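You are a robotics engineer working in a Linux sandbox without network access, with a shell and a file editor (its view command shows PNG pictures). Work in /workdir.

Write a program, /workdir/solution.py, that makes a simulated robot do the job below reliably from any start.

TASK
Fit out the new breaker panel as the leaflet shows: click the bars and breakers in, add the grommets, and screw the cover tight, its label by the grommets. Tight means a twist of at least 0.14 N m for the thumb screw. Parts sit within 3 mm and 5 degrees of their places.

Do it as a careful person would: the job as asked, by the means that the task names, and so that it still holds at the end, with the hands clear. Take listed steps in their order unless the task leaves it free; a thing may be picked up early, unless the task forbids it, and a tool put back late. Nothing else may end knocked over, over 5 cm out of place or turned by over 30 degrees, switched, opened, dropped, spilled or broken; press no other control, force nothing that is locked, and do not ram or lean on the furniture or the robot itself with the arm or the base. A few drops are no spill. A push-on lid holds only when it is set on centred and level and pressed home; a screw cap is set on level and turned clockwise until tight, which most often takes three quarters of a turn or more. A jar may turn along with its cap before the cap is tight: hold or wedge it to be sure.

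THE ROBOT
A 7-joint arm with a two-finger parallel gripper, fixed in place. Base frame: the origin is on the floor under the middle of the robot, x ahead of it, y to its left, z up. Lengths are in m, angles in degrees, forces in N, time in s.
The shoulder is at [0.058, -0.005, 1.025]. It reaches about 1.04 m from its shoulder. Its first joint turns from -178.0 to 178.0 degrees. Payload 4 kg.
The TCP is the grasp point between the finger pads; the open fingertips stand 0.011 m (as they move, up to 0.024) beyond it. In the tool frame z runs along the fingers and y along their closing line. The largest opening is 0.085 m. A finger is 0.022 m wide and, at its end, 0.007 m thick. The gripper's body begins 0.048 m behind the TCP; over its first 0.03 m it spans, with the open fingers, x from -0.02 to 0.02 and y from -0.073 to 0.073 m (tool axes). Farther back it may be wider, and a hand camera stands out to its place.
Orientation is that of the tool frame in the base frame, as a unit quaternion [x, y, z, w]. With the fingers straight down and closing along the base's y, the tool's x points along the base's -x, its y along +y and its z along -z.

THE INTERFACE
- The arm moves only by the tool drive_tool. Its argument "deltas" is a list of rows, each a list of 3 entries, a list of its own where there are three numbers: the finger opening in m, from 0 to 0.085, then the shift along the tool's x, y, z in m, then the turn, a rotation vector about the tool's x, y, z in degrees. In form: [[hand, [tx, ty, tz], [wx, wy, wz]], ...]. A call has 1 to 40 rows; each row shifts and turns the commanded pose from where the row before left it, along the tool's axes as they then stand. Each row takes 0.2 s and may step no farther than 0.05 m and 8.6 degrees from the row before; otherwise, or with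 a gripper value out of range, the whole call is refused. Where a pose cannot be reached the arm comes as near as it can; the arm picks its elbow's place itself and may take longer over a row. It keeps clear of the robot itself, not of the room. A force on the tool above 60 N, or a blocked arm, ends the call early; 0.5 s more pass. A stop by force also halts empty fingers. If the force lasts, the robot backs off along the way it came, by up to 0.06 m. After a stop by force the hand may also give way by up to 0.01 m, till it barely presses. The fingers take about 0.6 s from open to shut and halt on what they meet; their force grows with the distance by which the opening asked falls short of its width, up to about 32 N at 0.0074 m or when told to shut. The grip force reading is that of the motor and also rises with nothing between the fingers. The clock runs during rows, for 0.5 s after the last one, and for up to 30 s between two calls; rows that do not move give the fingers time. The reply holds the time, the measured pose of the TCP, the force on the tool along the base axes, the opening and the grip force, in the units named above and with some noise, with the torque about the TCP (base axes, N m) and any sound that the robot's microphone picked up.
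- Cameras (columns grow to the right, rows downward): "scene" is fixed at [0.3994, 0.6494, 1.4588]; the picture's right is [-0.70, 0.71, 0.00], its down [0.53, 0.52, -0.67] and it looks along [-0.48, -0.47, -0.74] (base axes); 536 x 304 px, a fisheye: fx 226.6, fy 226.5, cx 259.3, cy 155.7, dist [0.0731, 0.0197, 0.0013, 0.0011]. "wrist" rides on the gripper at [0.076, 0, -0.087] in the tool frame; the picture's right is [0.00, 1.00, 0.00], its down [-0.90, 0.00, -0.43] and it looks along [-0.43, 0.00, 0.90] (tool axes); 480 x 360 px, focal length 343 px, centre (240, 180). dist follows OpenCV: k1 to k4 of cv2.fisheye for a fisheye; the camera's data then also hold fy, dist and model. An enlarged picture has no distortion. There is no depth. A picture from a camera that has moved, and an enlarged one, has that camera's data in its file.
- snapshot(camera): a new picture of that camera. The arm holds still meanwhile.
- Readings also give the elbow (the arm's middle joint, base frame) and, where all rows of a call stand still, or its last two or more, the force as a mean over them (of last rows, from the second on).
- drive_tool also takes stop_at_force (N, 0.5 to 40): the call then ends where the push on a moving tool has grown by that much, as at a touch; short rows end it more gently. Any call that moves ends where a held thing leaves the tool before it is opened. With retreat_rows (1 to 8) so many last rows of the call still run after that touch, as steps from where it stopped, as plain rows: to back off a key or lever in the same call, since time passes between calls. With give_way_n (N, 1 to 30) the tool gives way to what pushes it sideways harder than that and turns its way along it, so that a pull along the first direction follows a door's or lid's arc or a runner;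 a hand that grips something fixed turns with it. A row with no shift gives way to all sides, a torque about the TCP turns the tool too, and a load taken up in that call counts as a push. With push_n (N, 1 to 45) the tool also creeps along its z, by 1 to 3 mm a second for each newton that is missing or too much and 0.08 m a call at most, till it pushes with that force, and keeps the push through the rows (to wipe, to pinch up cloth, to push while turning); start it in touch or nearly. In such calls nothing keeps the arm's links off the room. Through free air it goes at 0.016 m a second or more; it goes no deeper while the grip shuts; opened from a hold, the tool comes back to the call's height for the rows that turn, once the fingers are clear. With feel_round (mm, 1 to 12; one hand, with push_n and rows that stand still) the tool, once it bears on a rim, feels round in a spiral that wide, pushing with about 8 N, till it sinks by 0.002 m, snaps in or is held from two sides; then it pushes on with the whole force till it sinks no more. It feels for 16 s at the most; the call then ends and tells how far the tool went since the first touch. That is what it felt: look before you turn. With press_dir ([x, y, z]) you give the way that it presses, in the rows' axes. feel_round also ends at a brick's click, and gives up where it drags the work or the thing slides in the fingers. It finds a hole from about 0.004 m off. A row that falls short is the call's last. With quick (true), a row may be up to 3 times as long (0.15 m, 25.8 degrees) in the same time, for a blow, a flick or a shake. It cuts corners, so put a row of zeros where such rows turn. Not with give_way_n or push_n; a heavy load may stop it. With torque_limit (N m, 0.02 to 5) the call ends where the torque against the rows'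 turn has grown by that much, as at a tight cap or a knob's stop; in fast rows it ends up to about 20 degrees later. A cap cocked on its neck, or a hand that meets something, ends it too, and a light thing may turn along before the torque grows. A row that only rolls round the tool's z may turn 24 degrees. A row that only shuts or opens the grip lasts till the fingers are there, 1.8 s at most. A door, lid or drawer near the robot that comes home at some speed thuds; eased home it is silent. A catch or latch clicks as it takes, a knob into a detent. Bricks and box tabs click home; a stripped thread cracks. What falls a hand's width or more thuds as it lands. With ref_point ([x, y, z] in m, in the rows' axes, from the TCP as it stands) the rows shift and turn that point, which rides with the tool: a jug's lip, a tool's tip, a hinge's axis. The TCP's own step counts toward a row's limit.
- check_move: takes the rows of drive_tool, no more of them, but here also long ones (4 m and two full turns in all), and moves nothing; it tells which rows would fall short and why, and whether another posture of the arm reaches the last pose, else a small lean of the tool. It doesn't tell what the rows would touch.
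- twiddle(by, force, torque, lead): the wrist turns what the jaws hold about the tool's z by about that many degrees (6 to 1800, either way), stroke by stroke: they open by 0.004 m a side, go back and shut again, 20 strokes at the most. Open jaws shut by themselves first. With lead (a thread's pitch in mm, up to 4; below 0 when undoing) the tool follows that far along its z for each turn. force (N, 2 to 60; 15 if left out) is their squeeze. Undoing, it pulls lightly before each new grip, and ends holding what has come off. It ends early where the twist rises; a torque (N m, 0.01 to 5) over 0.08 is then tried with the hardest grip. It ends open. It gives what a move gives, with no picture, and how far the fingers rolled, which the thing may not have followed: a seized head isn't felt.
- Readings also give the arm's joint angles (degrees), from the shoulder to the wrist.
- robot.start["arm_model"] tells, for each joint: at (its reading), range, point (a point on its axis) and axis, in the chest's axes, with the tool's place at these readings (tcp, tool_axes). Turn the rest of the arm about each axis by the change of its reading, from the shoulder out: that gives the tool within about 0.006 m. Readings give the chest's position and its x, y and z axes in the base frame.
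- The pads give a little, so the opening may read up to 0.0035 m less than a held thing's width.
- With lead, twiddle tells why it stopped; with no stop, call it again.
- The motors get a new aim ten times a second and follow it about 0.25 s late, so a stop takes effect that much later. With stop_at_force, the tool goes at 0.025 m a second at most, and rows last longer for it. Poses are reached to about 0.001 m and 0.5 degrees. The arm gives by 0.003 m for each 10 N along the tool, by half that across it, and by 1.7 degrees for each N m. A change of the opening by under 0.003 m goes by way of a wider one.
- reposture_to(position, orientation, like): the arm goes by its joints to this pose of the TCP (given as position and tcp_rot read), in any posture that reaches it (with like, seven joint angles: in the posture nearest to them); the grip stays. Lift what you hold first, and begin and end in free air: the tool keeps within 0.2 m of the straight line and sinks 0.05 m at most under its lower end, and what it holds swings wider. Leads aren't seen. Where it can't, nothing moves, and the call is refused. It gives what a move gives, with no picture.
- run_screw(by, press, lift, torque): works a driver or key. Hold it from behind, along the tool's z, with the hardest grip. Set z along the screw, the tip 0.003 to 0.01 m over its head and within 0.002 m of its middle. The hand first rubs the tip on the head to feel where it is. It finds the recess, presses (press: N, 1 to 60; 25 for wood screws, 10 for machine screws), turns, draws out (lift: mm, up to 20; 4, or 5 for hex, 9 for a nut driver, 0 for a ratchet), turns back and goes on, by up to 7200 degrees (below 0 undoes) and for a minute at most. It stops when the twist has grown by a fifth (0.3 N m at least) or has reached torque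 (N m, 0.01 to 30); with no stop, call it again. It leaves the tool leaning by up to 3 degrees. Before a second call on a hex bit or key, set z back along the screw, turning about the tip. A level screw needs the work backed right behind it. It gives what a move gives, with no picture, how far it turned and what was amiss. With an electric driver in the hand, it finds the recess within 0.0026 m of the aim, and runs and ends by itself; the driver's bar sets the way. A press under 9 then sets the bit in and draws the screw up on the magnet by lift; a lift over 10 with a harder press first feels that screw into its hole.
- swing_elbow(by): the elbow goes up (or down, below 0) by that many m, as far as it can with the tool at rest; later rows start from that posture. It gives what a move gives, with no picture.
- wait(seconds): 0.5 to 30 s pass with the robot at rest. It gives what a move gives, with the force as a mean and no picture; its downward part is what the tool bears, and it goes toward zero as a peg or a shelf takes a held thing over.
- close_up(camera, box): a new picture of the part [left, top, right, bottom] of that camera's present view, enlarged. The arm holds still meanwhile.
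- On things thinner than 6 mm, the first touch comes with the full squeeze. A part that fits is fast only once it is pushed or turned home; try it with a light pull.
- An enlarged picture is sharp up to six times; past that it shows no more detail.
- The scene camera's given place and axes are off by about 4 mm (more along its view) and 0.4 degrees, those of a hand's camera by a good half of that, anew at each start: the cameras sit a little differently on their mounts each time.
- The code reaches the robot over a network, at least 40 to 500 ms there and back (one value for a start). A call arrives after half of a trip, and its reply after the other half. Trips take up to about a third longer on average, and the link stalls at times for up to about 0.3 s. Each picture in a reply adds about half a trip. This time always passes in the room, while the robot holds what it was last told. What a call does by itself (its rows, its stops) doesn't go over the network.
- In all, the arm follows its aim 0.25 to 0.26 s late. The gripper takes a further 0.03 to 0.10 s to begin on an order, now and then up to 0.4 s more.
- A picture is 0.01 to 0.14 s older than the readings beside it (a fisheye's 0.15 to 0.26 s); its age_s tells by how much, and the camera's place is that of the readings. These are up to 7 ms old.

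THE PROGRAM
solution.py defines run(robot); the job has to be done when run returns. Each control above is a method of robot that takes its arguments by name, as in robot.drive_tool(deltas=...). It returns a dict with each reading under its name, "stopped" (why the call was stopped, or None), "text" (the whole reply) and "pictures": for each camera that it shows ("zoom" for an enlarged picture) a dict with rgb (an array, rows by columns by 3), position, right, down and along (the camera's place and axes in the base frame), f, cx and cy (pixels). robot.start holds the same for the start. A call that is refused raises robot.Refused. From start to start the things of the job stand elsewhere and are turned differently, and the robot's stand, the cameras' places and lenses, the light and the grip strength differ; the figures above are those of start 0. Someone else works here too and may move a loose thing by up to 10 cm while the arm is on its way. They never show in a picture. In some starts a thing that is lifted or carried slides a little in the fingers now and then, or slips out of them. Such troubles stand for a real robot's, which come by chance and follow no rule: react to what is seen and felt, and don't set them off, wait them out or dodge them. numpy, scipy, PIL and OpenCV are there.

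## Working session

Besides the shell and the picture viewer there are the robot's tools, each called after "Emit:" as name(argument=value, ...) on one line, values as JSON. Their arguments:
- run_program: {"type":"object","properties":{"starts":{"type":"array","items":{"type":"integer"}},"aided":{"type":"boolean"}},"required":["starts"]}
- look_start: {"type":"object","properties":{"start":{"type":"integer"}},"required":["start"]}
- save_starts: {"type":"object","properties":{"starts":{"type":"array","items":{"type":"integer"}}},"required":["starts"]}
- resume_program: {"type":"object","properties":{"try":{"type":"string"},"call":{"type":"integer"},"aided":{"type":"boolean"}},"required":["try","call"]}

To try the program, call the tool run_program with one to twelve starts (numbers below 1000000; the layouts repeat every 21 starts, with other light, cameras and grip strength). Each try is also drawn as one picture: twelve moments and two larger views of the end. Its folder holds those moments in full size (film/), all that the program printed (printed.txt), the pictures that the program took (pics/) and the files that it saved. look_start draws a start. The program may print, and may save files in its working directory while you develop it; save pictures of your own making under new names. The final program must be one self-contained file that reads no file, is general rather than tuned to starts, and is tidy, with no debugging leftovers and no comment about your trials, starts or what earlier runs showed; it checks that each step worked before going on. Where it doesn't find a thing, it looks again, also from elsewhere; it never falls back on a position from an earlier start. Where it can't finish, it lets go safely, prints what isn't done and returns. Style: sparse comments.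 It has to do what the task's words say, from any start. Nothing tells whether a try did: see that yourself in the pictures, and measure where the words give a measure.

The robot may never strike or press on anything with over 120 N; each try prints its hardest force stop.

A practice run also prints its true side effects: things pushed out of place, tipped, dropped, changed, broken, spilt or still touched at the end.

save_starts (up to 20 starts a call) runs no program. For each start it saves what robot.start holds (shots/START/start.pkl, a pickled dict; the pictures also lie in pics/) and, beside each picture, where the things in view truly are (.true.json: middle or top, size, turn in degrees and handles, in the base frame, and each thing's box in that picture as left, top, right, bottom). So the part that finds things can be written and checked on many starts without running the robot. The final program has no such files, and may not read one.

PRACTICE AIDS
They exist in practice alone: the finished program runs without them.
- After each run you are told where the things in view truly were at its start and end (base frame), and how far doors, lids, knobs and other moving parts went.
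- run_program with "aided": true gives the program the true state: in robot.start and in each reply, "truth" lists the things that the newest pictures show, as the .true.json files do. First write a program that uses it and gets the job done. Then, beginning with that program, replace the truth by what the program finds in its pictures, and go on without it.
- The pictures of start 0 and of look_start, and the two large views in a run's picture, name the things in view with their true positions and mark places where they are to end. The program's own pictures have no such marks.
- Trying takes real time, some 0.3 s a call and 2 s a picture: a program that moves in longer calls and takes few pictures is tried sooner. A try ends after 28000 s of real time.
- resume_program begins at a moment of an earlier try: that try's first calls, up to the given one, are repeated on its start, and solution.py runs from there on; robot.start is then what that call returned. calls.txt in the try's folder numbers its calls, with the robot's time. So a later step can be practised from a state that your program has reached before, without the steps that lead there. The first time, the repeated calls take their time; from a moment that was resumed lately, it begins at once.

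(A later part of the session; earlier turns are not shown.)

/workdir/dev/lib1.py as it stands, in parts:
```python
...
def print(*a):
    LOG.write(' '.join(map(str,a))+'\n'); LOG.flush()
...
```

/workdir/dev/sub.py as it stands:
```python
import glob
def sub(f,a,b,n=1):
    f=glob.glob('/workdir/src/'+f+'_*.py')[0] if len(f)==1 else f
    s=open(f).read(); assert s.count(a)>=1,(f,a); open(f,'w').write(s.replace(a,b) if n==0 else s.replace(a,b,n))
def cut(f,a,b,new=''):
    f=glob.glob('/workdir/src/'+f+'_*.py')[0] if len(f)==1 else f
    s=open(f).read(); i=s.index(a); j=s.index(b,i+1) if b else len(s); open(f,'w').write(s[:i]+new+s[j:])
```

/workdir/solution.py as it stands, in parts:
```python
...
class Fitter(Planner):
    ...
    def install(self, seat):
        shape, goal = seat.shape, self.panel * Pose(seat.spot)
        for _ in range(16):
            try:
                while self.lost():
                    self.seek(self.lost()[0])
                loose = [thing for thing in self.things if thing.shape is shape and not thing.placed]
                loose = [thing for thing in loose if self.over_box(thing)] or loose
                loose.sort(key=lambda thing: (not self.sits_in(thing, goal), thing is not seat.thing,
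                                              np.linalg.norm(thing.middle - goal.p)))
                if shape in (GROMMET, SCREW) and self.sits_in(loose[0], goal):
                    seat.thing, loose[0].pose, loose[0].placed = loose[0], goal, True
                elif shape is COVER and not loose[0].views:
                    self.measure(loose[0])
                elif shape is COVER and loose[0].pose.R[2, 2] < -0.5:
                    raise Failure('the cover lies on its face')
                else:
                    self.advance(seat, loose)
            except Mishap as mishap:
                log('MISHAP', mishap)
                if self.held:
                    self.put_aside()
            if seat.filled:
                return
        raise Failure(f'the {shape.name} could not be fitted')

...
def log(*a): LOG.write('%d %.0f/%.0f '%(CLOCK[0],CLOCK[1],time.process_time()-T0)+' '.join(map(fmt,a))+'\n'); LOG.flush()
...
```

```bash
cd /workdir && cat src/d_arm.py && cat src/f_grips.py
```

```text
# ---------------------------------------------------------------- arm

DOWN = np.diag([-1.0, 1.0, -1.0])
STILL = [0.0, 0.0, 0.0]


class Arm:
    """Turns poses into rows and keeps track of the commanded pose."""

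    def __init__(self, robot):
        self.robot, start = robot, robot.start
        self.mount, self.bias, self.tone = Pose(), EYE, TABLE_TONE
        self.read(start)
        self.aim, self.opening = self.pose, 0.085
        points = np.array(start['arm_model']['point']) + start['chest position']
        self.shoulder = np.r_[points[0, :2], points[1, 2]]
        self.upper, self.fore = np.linalg.norm(points[3] - points[1]), np.linalg.norm(points[5] - points[3])
        self.wrist = np.linalg.norm(points[5] - start['position']) - 0.002
        self.lens = self.pose.inverse() * camera_pose(start['pictures']['wrist'])
        self.gain = max(1.0, 120 / max(np.percentile(start['pictures']['wrist']['rgb'].mean(2), 75), 10))

    @property
    def pose(self):
        return Pose(self.reading.p, self.bias @ self.reading.R)

    def read(self, reply):
        self.reading = Pose(reply['position'], Rotation.from_quat(reply['tcp_rot']).as_matrix())
        self.width, self.joints = reply['gripper_width'], np.array(reply['joint angles'])
        self.force = np.array(reply.get('mean force', reply['wrist_force']))
        self.stopped, self.heard = reply['stopped'] or '', str(reply.get('heard', ''))

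    def posture(self, poses):
        """Joint angles with the elbow up, and the shoulder's distance from the wrist."""
        x, z = poses.R[..., 0], poses.R[..., 2]
        w = poses.p - z * self.wrist - self.shoulder
        span, a, b = np.linalg.norm(w, axis=-1), self.upper, self.fore
        bend = np.degrees(np.arccos(np.clip((span ** 2 - a * a - b * b) / (2 * a * b), -1, 1)))
        lift = between(w, UP) - np.degrees(np.arccos(np.clip((a * a + span ** 2 - b * b) / (2 * a * span), -1, 1)))
        pan = np.degrees(np.arctan2(w[..., 1], w[..., 0]))
        frame = about(2, pan) @ about(1, lift + bend)
        v = np.einsum('...i,...ij->...j', z, frame)
        twist, pitch = np.degrees(np.arctan2(v[..., 1], v[..., 0])), between(v, UP)
        v = np.einsum('...i,...ij->...j', -x, frame @ about(2, twist) @ about(1, pitch))
        roll = -np.degrees(np.arctan2(v[..., 1], v[..., 0]))
        return np.stack([pan, lift, 0 * pan, bend, -twist, pitch, roll], -1), span

    def strain(self, poses):
        """0 for an easy pose, over 1 for one out of reach."""
        q, span = self.posture(poses)
        full = self.upper + self.fore
        terms = [(span - full + 0.036) / 0.03, (q[..., 3] - 122) / 16, (q[..., 5] - 100) / 13, (28 - q[..., 5]) / 18,
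                 (np.abs(q[..., 4]) - 85) / 35, (np.abs(q[..., 6]) - 135) / 27, (2 - q[..., 1]) / 25]
        return np.maximum(np.max(terms, 0), 0)

    def drawn_in(self, poses, span):
        """The poses, moved level toward the shoulder where the wrist would be farther from it than the span."""
        w = poses.p - poses.R[..., 2] * self.wrist - self.shoulder
        span = np.maximum(span, self.upper + self.fore - 0.008)
        excess = np.maximum(np.hypot(w[:, 0], w[:, 1]) - np.sqrt(np.maximum(span ** 2 - w[:, 2] ** 2, 0)), 0)
        return poses.moved(-unit(w * [1, 1, 0]) * excess[:, None])

    def line(self, start, end, count):
        """Poses from start to end, rolling the way that the last joint allows."""
        lean = swing(start.R[:, 2], end.R[:, 2])
        rest = (turn(lean) @ start.R).T @ end.R
        roll = np.degrees(np.arctan2(rest[1, 0], rest[0, 0]))
        t = np.linspace(0, 1, 13)

        def at(t, roll):
            return Pose(start.p + np.outer(t, end.p - start.p), turn(np.outer(t, lean)) @ start.R @ about(2, t * roll))

        last = np.unwrap(self.posture(at(t, roll))[0][:, 6], period=360)
        if abs(last[-1]) > 180 and abs(roll) > 20:
            roll -= 360 * np.sign(roll)
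        return self.drawn_in(at(np.linspace(0, 1, count + 1), roll), self.posture(Pose.stack([start, end]))[1].max())

    def route(self, stops, start=None, step=0.045, angle=8.2):
        """The poses that the rows lead through, the start first."""
        poses = [Pose.stack([start or self.aim])]
        for end in stops:
            begin = poses[-1][-1]
            rough = self.line(begin, end, 12)
            turned = angle_of(transposed(rough.R[:-1]) @ rough.R[1:]).max() * 12
            count = int(max(12 * np.linalg.norm(np.diff(rough.p, axis=0), axis=1).max() / step, turned / angle)) + 1
            poses.append(self.line(begin, end, count)[1:])
        return Pose.join(poses)

    def follow(self, route, settle=0, **options):
        """Drives along a route that begins at the commanded pose; True if nothing stopped it."""
        steps, heard = route[:-1].inverse() * route[1:], ''
        rows = [[self.opening, shift.tolist(), twist.tolist()] for shift, twist in zip(steps.p, turn_vector(steps.R))]
        rows += [[self.opening, STILL, STILL]] * settle
        for first in range(0, len(rows), 40):
            self.read(self.robot.drive_tool(deltas=rows[first:first + 40], **options))
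            heard = self.heard = heard + self.heard
            if self.stopped:
                self.aim = self.pose
                return False
        self.aim = route[-1]
        if np.linalg.norm(self.force) < 7 and not options:
            off = self.pose.p - self.aim.p
            if np.linalg.norm(off) > 0.006 or angle_of(self.pose.R @ self.aim.R.T) > 3:
                self.aim, self.stopped = self.pose, 'fell short'
                return False
            self.aim = Pose(self.aim.p + 0.25 * off, turn(0.25 * turn_vector(self.pose.R @ self.aim.R.T)) @ self.aim.R)
        return True

    def move(self, *stops, step=0.045, angle=8.2, settle=0, **options):
        return self.follow(self.route(stops, step=step, angle=angle), settle, **options)

    def home_in(self, target, within=0.0004, tries=5):
        """Corrects the tool's pose by its readings, in free air."""
        for _ in range(tries):
            off, twist = target.p - self.pose.p, turn_vector(target.R @ self.pose.R.T)
            if np.linalg.norm(off * [1, 1, 0.5]) < within and np.linalg.norm(twist) < 900 * within:
                break
            self.aim = self.pose
            if not self.move(Pose(self.pose.p + 0.7 * off, turn(0.7 * twist) @ self.pose.R), step=0.01, settle=1):
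                return False
        self.aim = self.pose
        return True

    def hold_still(self, rows=2):
        self.read(self.robot.drive_tool(deltas=[[self.opening, STILL, STILL]] * rows))

    def feel_down(self, force, width):
        """Presses straight down and feels round for a way in."""
        self.read(self.robot.drive_tool(deltas=[[self.opening, STILL, STILL]] * 3, push_n=force, feel_round=width,
                                        press_dir=(self.pose.R.T @ -UP).tolist()))
        self.aim = self.pose

    def grip(self, opening):
        self.opening = float(np.clip(opening, 0, 0.085))
        self.hold_still(1)

    def reposture(self, pose):
        like = self.posture(pose)[0]
        try:
            self.read(self.robot.reposture_to(position=pose.p.tolist(), like=like.tolist(),
                                              orientation=Rotation.from_matrix(pose.R).as_quat().tolist()))
        except self.robot.Refused:
            return False
        self.aim = self.pose if self.stopped else pose
        return not self.stopped

    def picture(self):
        return View(self.robot.snapshot(camera='wrist')['pictures']['wrist'], self)

    def viewpoint(self, target, distance, heading, lean=0, roll=0):
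        """The tool's pose for a camera that looks at the target, leaning from plumb toward heading."""
        tool = about(2, heading + 180) @ DOWN
        level = turn(swing((tool @ self.lens.R)[:, 2], -UP)) @ tool
        R = turn(about(2, heading)[:, 1] * -lean) @ about(2, roll) @ level
        return Pose(target - (R @ self.lens.R)[:, 2] * distance - R @ self.lens.p, R)


# ---------------------------------------------------------------- grips

ROOM = 0.003


class Grips:
    """The ways to hold a shape: poses of the tool in the shape's frame, with their widths and costs.
    A pinch is a closing axis, the block between the pads, the pads' offsets, the area that suffices and a penalty."""

    def __init__(self, shape, pinches, step=15):
        parts = [self.sample(shape, step, *pinch) for pinch in pinches]
        self.poses = Pose.join([part[0] for part in parts])
        self.width, self.cost, self.central = [np.concatenate([part[i] for part in parts]) for i in (1, 2, 3)]
        self.lever = np.linalg.norm((self.poses.backed(-fingertip(self.width)[:, None]).p - shape.middle)[:, :2], axis=1)

    @staticmethod
    def sample(shape, step, axis, block, offsets, enough, penalty):
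        low, high = np.sort(np.reshape(block, (3, 2))).T * MM
        width, centre = (high - low)[axis], (low + high) / 2
        ticks = [[a + 1e-4] if i == axis else np.arange(a + MM / 2, b, MM) for i, (a, b) in enumerate(zip(low, high))]
        face = np.array(list(itertools.product(*ticks)))
        face = face[shape.solids.distances(face).min(1) < 0.0004] - centre
        z = -EYE[2 if axis < 2 else 0]
        depths, lines, poses, costs = np.arange(38, 1.9, -0.5) * MM, [], [], []
        for angle, side, offset in itertools.product(np.arange(0, 360, step), (1, -1), np.array(offsets) * MM):
            R = about(axis, angle) @ np.c_[np.cross(side * EYE[axis], z), side * EYE[axis], z]
            x, _, along = (face @ R).T
            under = np.abs(x - offset) < 0.011
            if under.any() and (shape.rests[:, 2] @ shape.same @ R[:, 2]).min() < -0.3:
                tips = along[under].min() + depths
                covered = along[under] < tips[:, None]
                area = covered.sum(1)
                spots = covered @ face[under] / np.maximum(area, 1)[:, None]
                aside = np.abs(spots @ R[:, 0]) / 0.04
                keep = (area > 0.3 * enough) & (area < 1.6 * enough) & (aside < 1.5) & (tips < along[under].max() + 0.006)
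                poses.append(Pose(centre + np.outer(tips - fingertip(width), R[:, 2]) + offset * R[:, 0],
                                  np.tile(R, (len(tips), 1, 1)))[keep])
                costs.append(penalty + (2.5 * np.maximum(1 - area / enough, 0) ** 2 + aside)[keep])
                lines += [(len(poses), offset == 0)] * keep.sum()
        poses, costs, (lines, central) = Pose.join(poses), np.concatenate(costs), np.array(lines).T
        keep = gaps(hand_shape(width + 0.002), poses, shape.solids, 0.002).min(1) > 0.0004
        keep &= gaps(hand_shape(width + 0.002)[4:], poses, shape.solids, 0.003).min(1) > 0.002
        keep = np.concatenate([np.nonzero(keep & (lines == line))[0][::4] for line in np.unique(lines)])
        return poses[keep], np.full(len(keep), width), costs[keep], central[keep] > 0


@functools.cache
def grips_of(shape):
    if shape is COVER:
        return Grips(shape, [(1, HANDLE, (-16, -8, 0, 8, 16), 380, 0)], 7.5)
    if shape is SCREW:
        head, thread = (-2, 2, -9.5, 9.5, 18.5, 28), (-1, 1, -2.4, 2.4, 0, 13)
        return Grips(shape, [(1, head, (-5, 0, 5), 37, 0), (1, thread, (-5, 0, 5), 18, 1.8)])
    if shape is GROMMET:
        block = (-15, 15, -6.5, 6.5, 0, 24)
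        return Grips(shape, [(1, block, (-5, 0, 5), 300, 0), (0, block, (0,), 110, 0.3), (2, block, (0,), 170, 0.3)])
    if shape in (GROUND_BAR, NEUTRAL_BAR):
        offsets = (-54, -36, -20, -8, 0, 8, 20, 36, 54)
        return Grips(shape, [(axis, (-70, 70, -6, 6, 0, 14), offsets, 220, 0) for axis in (1, 2)], 7.5)
    w = shape.solids.half[0, 0] / MM
    return Grips(shape, [(1, (-w, w, -22, 22, 49.5, 60), (-8, -6, -4, 0, 4, 6, 8), 150, 0),
                         (1, (-w, w, -38, 38, 0, 49.5), (-12, -6, 0, 6, 12), 300, 0.6),
                         (0, (-w, w, -38, 38, 0, 60), (-28, -14, 0, 14, 28), 400, 0.2),
                         (2, (-w, w, -3, 22, 0, 60), (-4, 0, 4), 250, 1)])


@functools.cache
def cover_edges():
    """Pinches that can drag the cover but not bear it: the handle's ends, and the plate between window and rim."""
    ends = [(0, block, (-8, 0, 8), 45, 1) for block in mirrored(115, 160, -20, 20, 0, 3, y=(1,))]
    sides = [(1, block, (0,), 45, 1) for x in (0, 85, -85) for block in mirrored(x - 20, x + 20, 23, 95, 0, 3, x=(1,))]
    return Grips(COVER, [(0, HANDLE, (-4, 0, 4), 120, 0)] + ends + sides, 7.5)


def unlike_grips(found):
    """The cheapest few grips that differ from each other; a grip is a cost, a tool pose, a width and a slop."""
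    chosen = []
    for grip in sorted((grip for grip in found if np.isfinite(grip[0])), key=lambda grip: grip[0]):
        if len(chosen) < 5 and all(angle_of(grip[1].R @ other[1].R.T) > 25 or grip[2] != other[2] for other in chosen):
            chosen.append(grip)
    return chosen


class Move:
    """One pick and put: the tool's pose in the thing's frame, and where the thing goes.
    The fingers come down with slop on each side. With a push, the thing is not lifted: the tool shifts by that and yaws."""

    def __init__(self, hold, width, target, final=False, slop=ROOM, push=None, yaw=0):
        self.hold, self.width, self.target, self.final = hold, width, target, final
        self.slop, self.rough, self.push, self.yaw = slop, slop != ROOM, push, yaw

    def slid(self, tool):
        return Pose(tool.p + self.push, about(2, self.yaw) @ tool.R)


class Planner(Scout):
    STAGE_COST, GOOD_GRIP = 3, 4

    def __init__(self, robot):
        super().__init__(robot)
        self.misses = []

    def room(self, tools, width, world, opened=ROOM):
        """The least gap of the hand, shut and open at the poses and open on its way there."""
        wide, least = hand_shape(min(width + 2 * opened, 0.085)), np.full(len(tools), 0.008)
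        for body, back in ((hand_shape(width + 0.001)[:4], 0), (wide, 0), (wide, 0.022), (wide, 0.045)):
            live = np.nonzero(least > 0.0008)[0]
            gap = gaps(body, tools[live].backed(back), world, 0.011)
            gap[:, 4:] -= 0.003
            least[live] = np.minimum(least[live], gap.min(1))
        return least

    def awkwardness(self, tools, widths, world, lift, opened=ROOM):
        """The cost of having the hand at each pose; infinite where it can't be. Poses that have failed cost more."""
        strain = np.maximum(self.arm.strain(tools), self.arm.strain(tools.raised(lift)))
        room = np.zeros(len(tools))
        for width in np.unique(widths):
            live = (strain < 0.97) & (widths == width)
            room[live] = self.room(tools[live], width, world, opened)
        costs = 1.5 * strain ** 2 + 2 * (1 + tools.R[:, 2, 2]) + (np.maximum(0.005 - room, 0) / 0.0035) ** 2
        for miss in self.misses:
            alike = np.abs(np.sum(tools.R * miss.R, 1)).min(1) > 0.93
            costs += 1.5 * alike * (np.linalg.norm(tools.p - miss.p, axis=1) < 0.015)
< truncated lines 280-302 >
...st, axis=1) < 0.12)
            yield best

    def stages(self, thing, world):
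        """Poses in which the thing could be set down for a new grip."""
        shape, turns = thing.shape, np.zeros((0, 3, 3))
        for rest, yaw in itertools.product(shape.rests[shape is SCREW:], range(0, 360, 30)):
            if not (shape.apart(turns, about(2, yaw) @ rest) < 10).any():
                turns = np.concatenate([turns, [about(2, yaw) @ rest]])
        poses = Pose.stack([shape.resting(*spot[:2], self.table, R) for spot in self.free_spots(thing, world) for R in turns])
        return poses[gaps(shape.solids, poses.raised(0.005 + 0.008 * (shape is COVER)), world).min(1) > 0.004]

    def load(self, shape, hold, width):
        return Solids.join([hand_shape(width + 0.001), shape.solids.at(hold.inverse())])

    def choose(self, thing, here, targets, costs, hover, world):
        """The cheapest move for which there is a way; only the first target is the final one."""
        shape, grips, arm = thing.shape, grips_of(thing.shape), self.arm
        total = here.min(0) + costs.min(1) + np.linalg.norm(targets.p - thing.pose.p, axis=1)[:, None]
        best = np.argsort(total, axis=None)[:400]
        n, g = np.unravel_index(best[np.isfinite(total.ravel()[best])], total.shape)
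        holds = shape.turned(Pose(), shape.same) * grips.poses[g[:, None]]
        picks, puts = thing.pose * holds, targets[n[:, None]] * holds
        rolls = np.abs(arm.posture(picks)[0][:, :, None, 6] - arm.posture(puts)[0][:, None, :, 6])
        total = here.T[g][:, :, None] + costs[n, :, g][:, None] + rolls / 200
        total += np.linalg.norm(targets.p[n] - thing.pose.p, axis=1)[:, None, None]
        for _ in range(8):
            if not np.isfinite(total).any():
                break
            k, i, j = np.unravel_index(total.argmin(), total.shape)
            move = Move(holds[k, i], grips.width[g[k]], puts[k, j] * holds[k, i].inverse(), n[k] == 0)
            end = puts[k, j].moved(hover if move.final else UP * 0.012)
            if self.way(end, self.load(shape, move.hold, move.width), world, 0.008, picks[k, i], laden=True):
                log('move', shape.name, 'final' if move.final else self.panel.inverse().of(move.target.p) / MM, 'cost', total.min(), 'w', move.width, 'hold', move.hold.p / MM, move.hold.R[:, 2], 'lean', between(picks[k, i].R[:, 2], -UP), between(puts[k, j].R[:, 2], -UP))
                return move
            log('  no way', total.min(), move.width, move.hold.p / MM, arm.posture(picks[k, i])[0], arm.posture(end)[0], arm.strain(picks[k, i]), arm.strain(end))
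            alike = (angle_of(picks.R @ picks.R[k, i].T) < 20)[:, :, None] & (angle_of(puts.R @ puts.R[k, j].T) < 20)[:, None]
            total[alike & (n == n[k])[:, None, None]] = np.inf
        return None

    def plan(self, thing, seat, limit):
        """The next move toward the seat: straight there, or to a place where a better grip can be had.
        None if the thing, as it lies, has no grip that costs less than the limit."""
        shape, world = thing.shape, self.solids(thing)
        here, hover = self.options(shape, Pose.stack([thing.pose]), world)[0], self.panel.R @ seat.hover
        if not here.min() < limit:
            return None
        for tilt in seat.tilts:
            goal = self.panel * Pose(seat.spot, about(0, tilt))
            there = self.options(shape, Pose.stack([goal]), world, 47, 0.085 if seat.aside else 0.045,
                                 grips_of(shape).lever < (0.027 if seat.clicks else np.inf))
            if there.min() < self.GOOD_GRIP:
                break
        if (here.min(0) + there[0].min(0)).min() < there.min() + 1.5 * self.STAGE_COST:
            move = self.choose(thing, here, Pose.stack([goal]), there, hover, world)
            if move:
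                return move
        stages = self.stages(thing, world)
        if not len(stages):
            return None
        among = grips_of(shape).central & (grips_of(shape).cost < 1.2)
        for ends in here, there[0]:
            among[np.argsort(ends.min(0))[:120]] = True
        picks = puts = self.options(shape, stages, world, 62, 0.03, among)
        if shape in (COVER, SCREW):
            stages = stages.raised(0.007)
            puts = self.options(shape, stages, world, 62, 0.03, among)
        holding = there[0].min(0)
        for _ in range(3):
            onward = (picks.min(1) + holding).min(1) + self.STAGE_COST
            holding = np.minimum(holding, (puts.min(1) + onward[:, None]).min(0))
        return self.choose(thing, here, Pose.join([Pose.stack([goal]), stages]),
                           np.concatenate([there, puts + onward[:, None, None]]), hover, world)

    def rough_grips(self, thing, world, count=3000):
        """Pinches that come at the thing askew: good grips are jolted at random, and the least flawed are jolted anew."""
        shape, grips, random, found = thing.shape, grips_of(thing.shape), self.random, []
        own, frames = shape.solids.at(thing.pose), thing.pose.R[2] @ shape.same
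        seeds = np.argwhere((frames @ grips.poses.R[..., 2].T < -0.5) & (np.abs(frames @ grips.poses.R[..., 1].T) < 0.7))
        for width, slop in itertools.product(np.unique(grips.width[seeds[:, 1]]), (0.004, 0.009)):
            wide, tips = hand_shape(min(width + 2 * slop, 0.085)), Pose(UP * (fingertip(width) - 0.003))
            i, g = random.choice(seeds[grips.width[seeds[:, 1]] == width], count).T
            tools = first = shape.turned(thing.pose, shape.same[i]) * grips.poses[g]
            best = np.arange(count)
            for size in (1, 0.5, 0.3, 0.2, 0.1):
                k, jolts = random.choice(best, count), size * random.normal(size=(count, 6)) * (random.random((count, 6)) < 0.55)
                tools = tools[k] * tips * Pose(jolts[:, :3] * [0.008, 0.002, 0.004], turn(jolts[:, 3:] * 22)) * tips.inverse()
                first, g = first[k], g[k]
                bite = -gaps(hand_shape(width - 0.008)[:4], tools, own, 0.01).reshape(-1, 2, 2).min(1).max(1)
                play = gaps(wide, Pose.join([tools, tools.backed(0.01)]), own, 0.002).reshape(2, count, -1).min((0, 2))
                flaws = np.maximum([0.003 - bite, 0.0015 - gaps(wide, tools, world, 0.002).min(1), 0.0015 - play,
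                                    0.01 * (self.arm.strain(tools) - 0.9)], 0)
                costs = grips.cost[g] + angle_of(transposed(first.R) @ tools.R) / 20 + 50 * slop + flaws.sum(0) / MM
                best = np.argsort(flaws.sum(0) / MM + 0.1 * costs + 0.3 * random.random(count))[:count // 12]
            k = np.nonzero((bite > 0.0015) & (flaws[1:3].max(0) < 0.0005))[0]
            costs = costs[k] + self.awkwardness(tools[k], np.full(len(k), width), world, 0.05, slop)
            found += [(costs[j], tools[k[j]], width, slop) for j in np.argsort(costs)[:200]]
        return unlike_grips(found)

    def edge_grips(self, thing, world):
        grips = cover_edges()
        tools = thing.pose * grips.poses
        costs = grips.cost + self.awkwardness(tools, grips.width, world, 0.01, 0.004)
        return unlike_grips((costs[i], tools[i], grips.width[i], 0.004) for i in np.argsort(costs)[:300])

    def havens(self, thing, world):
        """Poses just over free places, in which the thing faces the arm as it does now."""
        for spot in self.free_spots(thing, world):
            pan = turn(swing(*[(p - self.arm.shoulder) * [1, 1, 0] for p in (thing.middle, spot)]))
            pose = thing.shape.resting(*spot[:2], self.table + 0.01, pan @ thing.pose.R)
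            if gaps(thing.shape.solids, Pose.stack([pose]), world).min() > 0.008:
                yield pose

    def plan_snatch(self, thing):
        """A move by a rough grip that lifts a small thing out of a corner."""
        world = self.solids(thing)
        for (_, tool, width, slop), target in itertools.product(self.rough_grips(thing, world), self.havens(thing, world)):
            hold = thing.pose.inverse() * tool
            if self.way(target.raised(0.012) * hold, self.load(thing.shape, hold, width), world, 0.008, tool, laden=True):
                log('snatch', thing.shape.name, self.panel.inverse().of(target.p) / MM, width, slop, (self.panel.inverse() * tool).R[:, 2], (self.panel.inverse() * tool).R[:, 1])
                return Move(hold, width, target, slop=slop)
        return None

    def touches(self, thing, world, count=80000):
        """Unlike ways to set the shut fingers beside the thing: cost, tool, and the point and normal of the side."""
        shape, random, hand, own = thing.shape, self.random, hand_shape(0), thing.shape.solids.at(thing.pose)
        solid = shape.solids.distances(shape.skin[:, :3]).min(1) < 1e-4
        sides = random.choice(shape.skin[solid & (np.abs(shape.skin[:, 3:6] @ thing.pose.R[2]) < 0.7)], count)
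        points, normals = thing.pose.of(sides[:, :3]), unit(sides[:, 3:6] @ thing.pose.R.T * [1, 1, 0])
        R = turn(random.normal(size=(count, 3)) * [25, 25, 0]) @ about(2, 45 * random.integers(8, size=count)) @ self.panel.R @ DOWN
        tips = hand[:2].hull() @ transposed(R)
        heights = points[:, 2] - random.uniform(0, 0.01, count)
        tools = Pose(np.c_[(points + 0.022 * normals - tips.mean(1))[:, :2], heights - tips[..., 2].min(1)], R)
        k = np.nonzero((heights > self.table + 0.002) & (self.arm.strain(tools) < 0.97))[0]
        tools.p[k] -= normals[k] * (gaps(hand[:4], tools[k], own).min(1, keepdims=True) - 0.0025)
        k = k[gaps(hand[:6], tools[k], world, 0.002).min(1) > MM]
        k = k[np.minimum(gaps(hand, tools[k], own, 0.003), gaps(hand, tools[k].backed(0.012), own, 0.003)).min(1) > 0.002]
        bite = -gaps(hand[:4], tools[k].moved(-normals[k] * 0.012), own, MM).min(1)
        costs = self.awkwardness(tools[k], np.zeros(len(k)), world, 0.03, 0) + (np.maximum(0.006 - bite, 0) / 0.002) ** 2
        costs += (heights[k] - own.corners()[..., 2].min()) / 0.02
        chosen = []
        for i in np.argsort(costs)[:np.sum(costs < 8)]:
            near = np.linalg.norm(points[k[chosen]] - points[k[i]], axis=1) < 0.25 * shape.radius
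            if not (near & (normals[k[chosen]] @ normals[k[i]] > 0.8)).any():
                chosen.append(i)
        return zip(costs[chosen], tools[k[chosen]], points[k[chosen]], normals[k[chosen]])

    def slides(self, thing, world):
        """Drags by a grip and pushes with shut fingers: cost, move, and the poses that the thing goes through."""
        shape, steps, back = thing.shape, np.linspace(0, 1, 7), thing.pose.inverse()

        def path(pivot, push, yaw):
            return Pose(pivot + np.outer(steps, push), about(2, steps * yaw)) * Pose(-pivot) * thing.pose

        grips, lengths, yaws = self.rough_grips(thing, world), (0.03, 0.06), (0,)
        if shape is COVER:
            grips, lengths, yaws = self.edge_grips(thing, world), (0.03, 0.07, 0.12), (0, 20, -20, 40, -40)
        for (cost, tool, width, slop), heading, yaw in itertools.product(grips, range(0, 360, 45), yaws):
            for push in np.outer(lengths, about(2, heading + self.panel.yaw)[:, 0]):
                way = path(tool.p, push, yaw)
                yield 0.3 * cost + abs(yaw) / 100, Move(back * tool, width, way[-1], slop=slop, push=push, yaw=yaw), way
        inertia = 0.8 * np.sum((thing.pose.of(shape.skin[:, :3]) - thing.middle)[:, :2] ** 2, 1).mean()
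        for cost, tool, point, normal in self.touches(thing, world):
            for push in np.outer((0.022, 0.038, 0.058, 0.083), -normal):
                lever = point - thing.middle
                yaw = np.degrees(np.cross(lever, push)[2] / (inertia + lever[:2] @ lever[:2]))
                way = path(point, push, yaw)
                if abs(yaw) < 40:
                    yield 1 + 0.5 * cost + abs(yaw) / 50, Move(back * tool, 0, way[-1], slop=0, push=push), way

    def remoteness(self, shape, poses):
        """How far the arm has to stretch for the handiest grip at each pose."""
        grips = grips_of(shape)
        tools = poses[:, None] * grips.poses[grips.central]
        return (self.arm.posture(tools)[1] + (tools.R[..., 2, 2] > -0.45)).min(1)

    def plan_slide(self, thing, limit):
        """A slide that takes the thing to where it has a grip within the limit; with no limit, nearer to the arm will do."""
        shape, world, box = thing.shape, self.solids(thing), PANEL.solids.at(self.panel)
        others = Solids.join([other.shape.solids.at(other.pose) for other in self.known(thing)])
        moves, costs = [], []
        for cost, move, way in self.slides(thing, world):
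            far, tool = np.linalg.norm(move.push), thing.pose * move.hold
            if self.arm.strain(move.slid(tool)) > 1 or self.from_edge(move.target.of(shape.middle)) < 0.04 + shape.radius / 4:
                continue
            jam, sweep = [max(-gaps(shape.solids, way.raised(0.003), solids, MM).min(), 0) for solids in (box, others)]
            hand = hand_shape(min(move.width + 2 * move.slop, 0.085))
            if jam < 0.002 + 0.3 * far * (move.width == 0) \
                    and self.passable(self.arm.route([move.slid(tool)], tool, 0.005, 3), hand, world, 0.0008):
                moves.append(move)
                costs.append(cost + 8 * far + 100 * jam + 400 * sweep)
        if not moves:
            return None
        targets = Pose.stack([move.target for move in moves])
        onward = self.options(shape, targets, world, among=grips_of(shape).cost < 1.2).min((1, 2))
        gain = self.remoteness(shape, Pose.stack([thing.pose])) - self.remoteness(shape, targets)
        onward = np.minimum(onward, np.where(gain > 0.01, 14 - 50 * np.minimum(gain, 0.15), np.inf))
        best = np.argmin(costs + np.where(onward < limit, onward, np.inf))
        log('slide', shape.name, len(moves), moves[best].width, moves[best].slop, np.sort(costs + onward)[:5], onward[best], 'from', self.panel.inverse().of((thing.pose * moves[best].hold).backed(-0.024).p) / MM, moves[best].push @ self.panel.R / MM, (self.panel.inverse() * thing.pose * moves[best].hold).R[:, 2], 'to', self.panel.inverse().of(targets[best].of(shape.middle)) / MM, (targets[best] * thing.pose.inverse()).yaw)
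        return moves[best] if onward[best] < limit else None

    def next_move(self, loose, seat):
        """One of the loose things and its next move: by a good grip, by a slide toward one, or as best it can be had."""
        for limit in (self.GOOD_GRIP, np.inf):
            for thing in loose:
                move = self.plan(thing, seat, limit)
                if move:
                    return thing, move
            for thing in loose:
                snatch = limit > self.GOOD_GRIP and thing.shape is not COVER
                move = snatch and self.plan_snatch(thing) or self.plan_slide(thing, limit)
                if move:
                    return thing, move
        raise Failure(f'there is no grip for the {seat.shape.name}')
```

```bash
cd /workdir/dev && python3 - <<'E'
from sub import *
sub('g', "                log('MISHAP', mishap)\n", "                print(f'Trying again: {mishap}.')\n")
E
cd /workdir && python3 dev/final.py; python3 dev/undef.py; wc -l solution.py; grep -n "log(\|keep(\|open(\|pickle\|truth" solution.py; grep -n "#" solution.py | head -30; sed -n 1,25p solution.py; grep -n "Trying again" -B3 -A4 solution.py; python3 -c "import solution; print('ok')"; rm -rf __pycache__
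```

```text
2222 lines; longest [(129, 1604), (130, 348), (130, 952), (130, 1065), (130, 1223), (130, 1758), (131, 204), (132, 1647)]
never read ['run']
default never overridden rough_grips count
default never overridden touches count
comments: ['# ---------------------------------------------------------------- geometry', '# ---------------------------------------------------------------- shapes (mm)', '# ---------------------------------------------------------------- pictures', '# Colour, share, then mean and spread of log red/green, log blue/green and log brightness, all relative to the table.', '# ---------------------------------------------------------------- arm', '# ---------------------------------------------------------------- looking round', '# The smaller a thing, the likelier it fits some tilted pose by chance.', '# ---------------------------------------------------------------- grips', '# ---------------------------------------------------------------- handling']
UNUSED ['run']
2222 solution.py
435:    r, g, b = np.moveaxis(np.log(rgb.astype(np.float32) + 20), -1, 0)
544:        gain = np.log((odds + 0.005) / (self.expected + 0.012)) / 2.5
2143:        merit = 2 * np.log(np.clip(runs, 0.01, 50)) - 2 * grips.cost - 2 * grips.poses.R[:, 2, 2]
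16:# ---------------------------------------------------------------- geometry
211:# ---------------------------------------------------------------- shapes (mm)
406:# ---------------------------------------------------------------- pictures
408:# Colour, share, then mean and spread of log red/green, log blue/green and log brightness, all relative to the table.
786:# ---------------------------------------------------------------- arm
942:# ---------------------------------------------------------------- looking round
997:            # The smaller a thing, the likelier it fits some tilted pose by chance.
1376:# ---------------------------------------------------------------- grips
1733:# ---------------------------------------------------------------- handling
"""Fits out the bar breaker panel: bars, breakers, grommets, cover, thumb screws."""
import contextlib
import functools
import itertools

import cv2
import numpy as np
from scipy.ndimage import maximum_filter1d
from scipy.spatial.transform import Rotation

MM = 0.001
EYE = np.eye(3)
UP = EYE[2]


# ---------------------------------------------------------------- geometry

def unit(v):
    v = np.asarray(v, float)
    return v / (np.linalg.norm(v, axis=-1, keepdims=True) + 1e-12)


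def turn(vector):
    flat = np.array(vector, float).reshape(-1, 3)
    return (Rotation.from_rotvec(flat, degrees=True).as_matrix() if len(flat) else flat).reshape(np.shape(vector) + (3,))
2125-                else:
2126-                    self.advance(seat, loose)
2127-            except Mishap as mishap:
2128:                print(f'Trying again: {mishap}.')
2129-                if self.held:
2130-                    self.put_aside()
2131-            if seat.filled:
2132-                return
ok
```

```bash
cd /workdir && diff my/solution_028.py solution.py; sed -n '/def seek/,/^    def [a-z_]*(self/p' src/e_scene.py; df -h . | tail -1
```

```text
1351c1351
<         """Finds a lost thing: first round where it was, then all over the bench."""
---
>         """Finds a lost thing: first round where it was, then all over the bench. A lost cover may hide other things."""
1357c1357,1358
<             self.review(views, spot, 0.25)
---
>             if thing.shape is not COVER:
>                 self.review(views, spot, 0.25)
1359a1361,1362
>                     if thing.shape is COVER:
>                         self.review(views, spot, 0.25, thing)
1733a1737
> LIFTING_REACH = 0.805
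1902a1907,1922
>     def tip_in(self):
>         """Far out, the arm is too weak to lift the cover; tipping it over an edge brings the hand nearer."""
>         arm, pose = self.arm, self.held_pose
>         load, world = self.load(COVER, self.hold, self.width), self.solids(self.held)
>         spot = *pose.of(COVER.middle)[:2], pose.of(COVER.corners)[:, 2].min()
>         tilts = np.array(list(itertools.product(range(-24, 25, 4), range(-12, 13, 4), [0])))
>         tools = Pose.stack([COVER.resting(*spot, R) for R in pose.R @ turn(tilts)]) * self.hold
>         reach = np.linalg.norm((tools.backed(arm.wrist / 2).p - arm.shoulder)[:, :2], axis=1)
>         order = np.argsort(3 * np.maximum(reach - LIFTING_REACH, 0) / MM + np.linalg.norm(tilts, axis=1))
>         for i in itertools.takewhile(lambda i: tilts[i].any(), order):
>             gap = gaps(load, arm.route([tools[i]], step=0.005, angle=2).raised(0.005), world).min(1)
>             if gap.min() > min(gap[0] - 0.0005, 0.002):
>                 arm.move(tools[i], step=0.005, angle=2, stop_at_force=12, settle=1)
>                 break
>         self.check_grip()
> 
1904c1924
<         """Takes the held thing to a pose, low and slowly."""
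---
>         """Takes the held thing to a pose, low and slowly; the heavy cover goes leg by leg, so that it cuts no corner."""
1909c1929,1932
<             arrived = stops and arm.move(*stops, step=0.02, angle=4 if thing.shape is COVER else 8.2, settle=2)
---
>             if thing.shape is COVER:
>                 arrived = stops and all(arm.move(stop, step=0.015, angle=4, settle=2) for stop in stops)
>             else:
>                 arrived = stops and arm.move(*stops, step=0.02, settle=2)
2074a2098,2099
>         if thing.shape is COVER:
>             self.tip_in()
2097a2123,2124
>                 elif shape is COVER and loose[0].pose.R[2, 2] < -0.5:
>                     raise Failure('the cover lies on its face')
2100a2128
>                 print(f'Trying again: {mishap}.')
    def seek(self, thing):
        """Finds a lost thing: first round where it was, then all over the bench. A lost cover may hide other things."""
        self.arm.grip(0.085)
        spots, seen = [np.r_[thing.last[:2], self.table + 0.03]] * 3 if thing.last is not None else [], []
        for i, spot in enumerate(spots + [self.on_panel(x, y, 30) for x, y, _ in WIDE_TOUR]):
            views = self.look_twice(spot, 0.3 + thing.shape.radius, seen if i < len(spots) else ())
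            seen = seen * (i < len(spots)) + views
            if thing.shape is not COVER:
                self.review(views, spot, 0.25)
            for rough in [rough for rough in self.hunt(thing, seen, spot, 0.2) if rough.likely][:1]:
                if self.pin_down(thing, rough):
                    if thing.shape is COVER:
                        self.review(views, spot, 0.25, thing)
                    return
        raise Failure(f'a {thing.shape.name} is nowhere to be found')

    def measure(self, thing):
/dev/vda        252G  2.4G   79G   3% /
```

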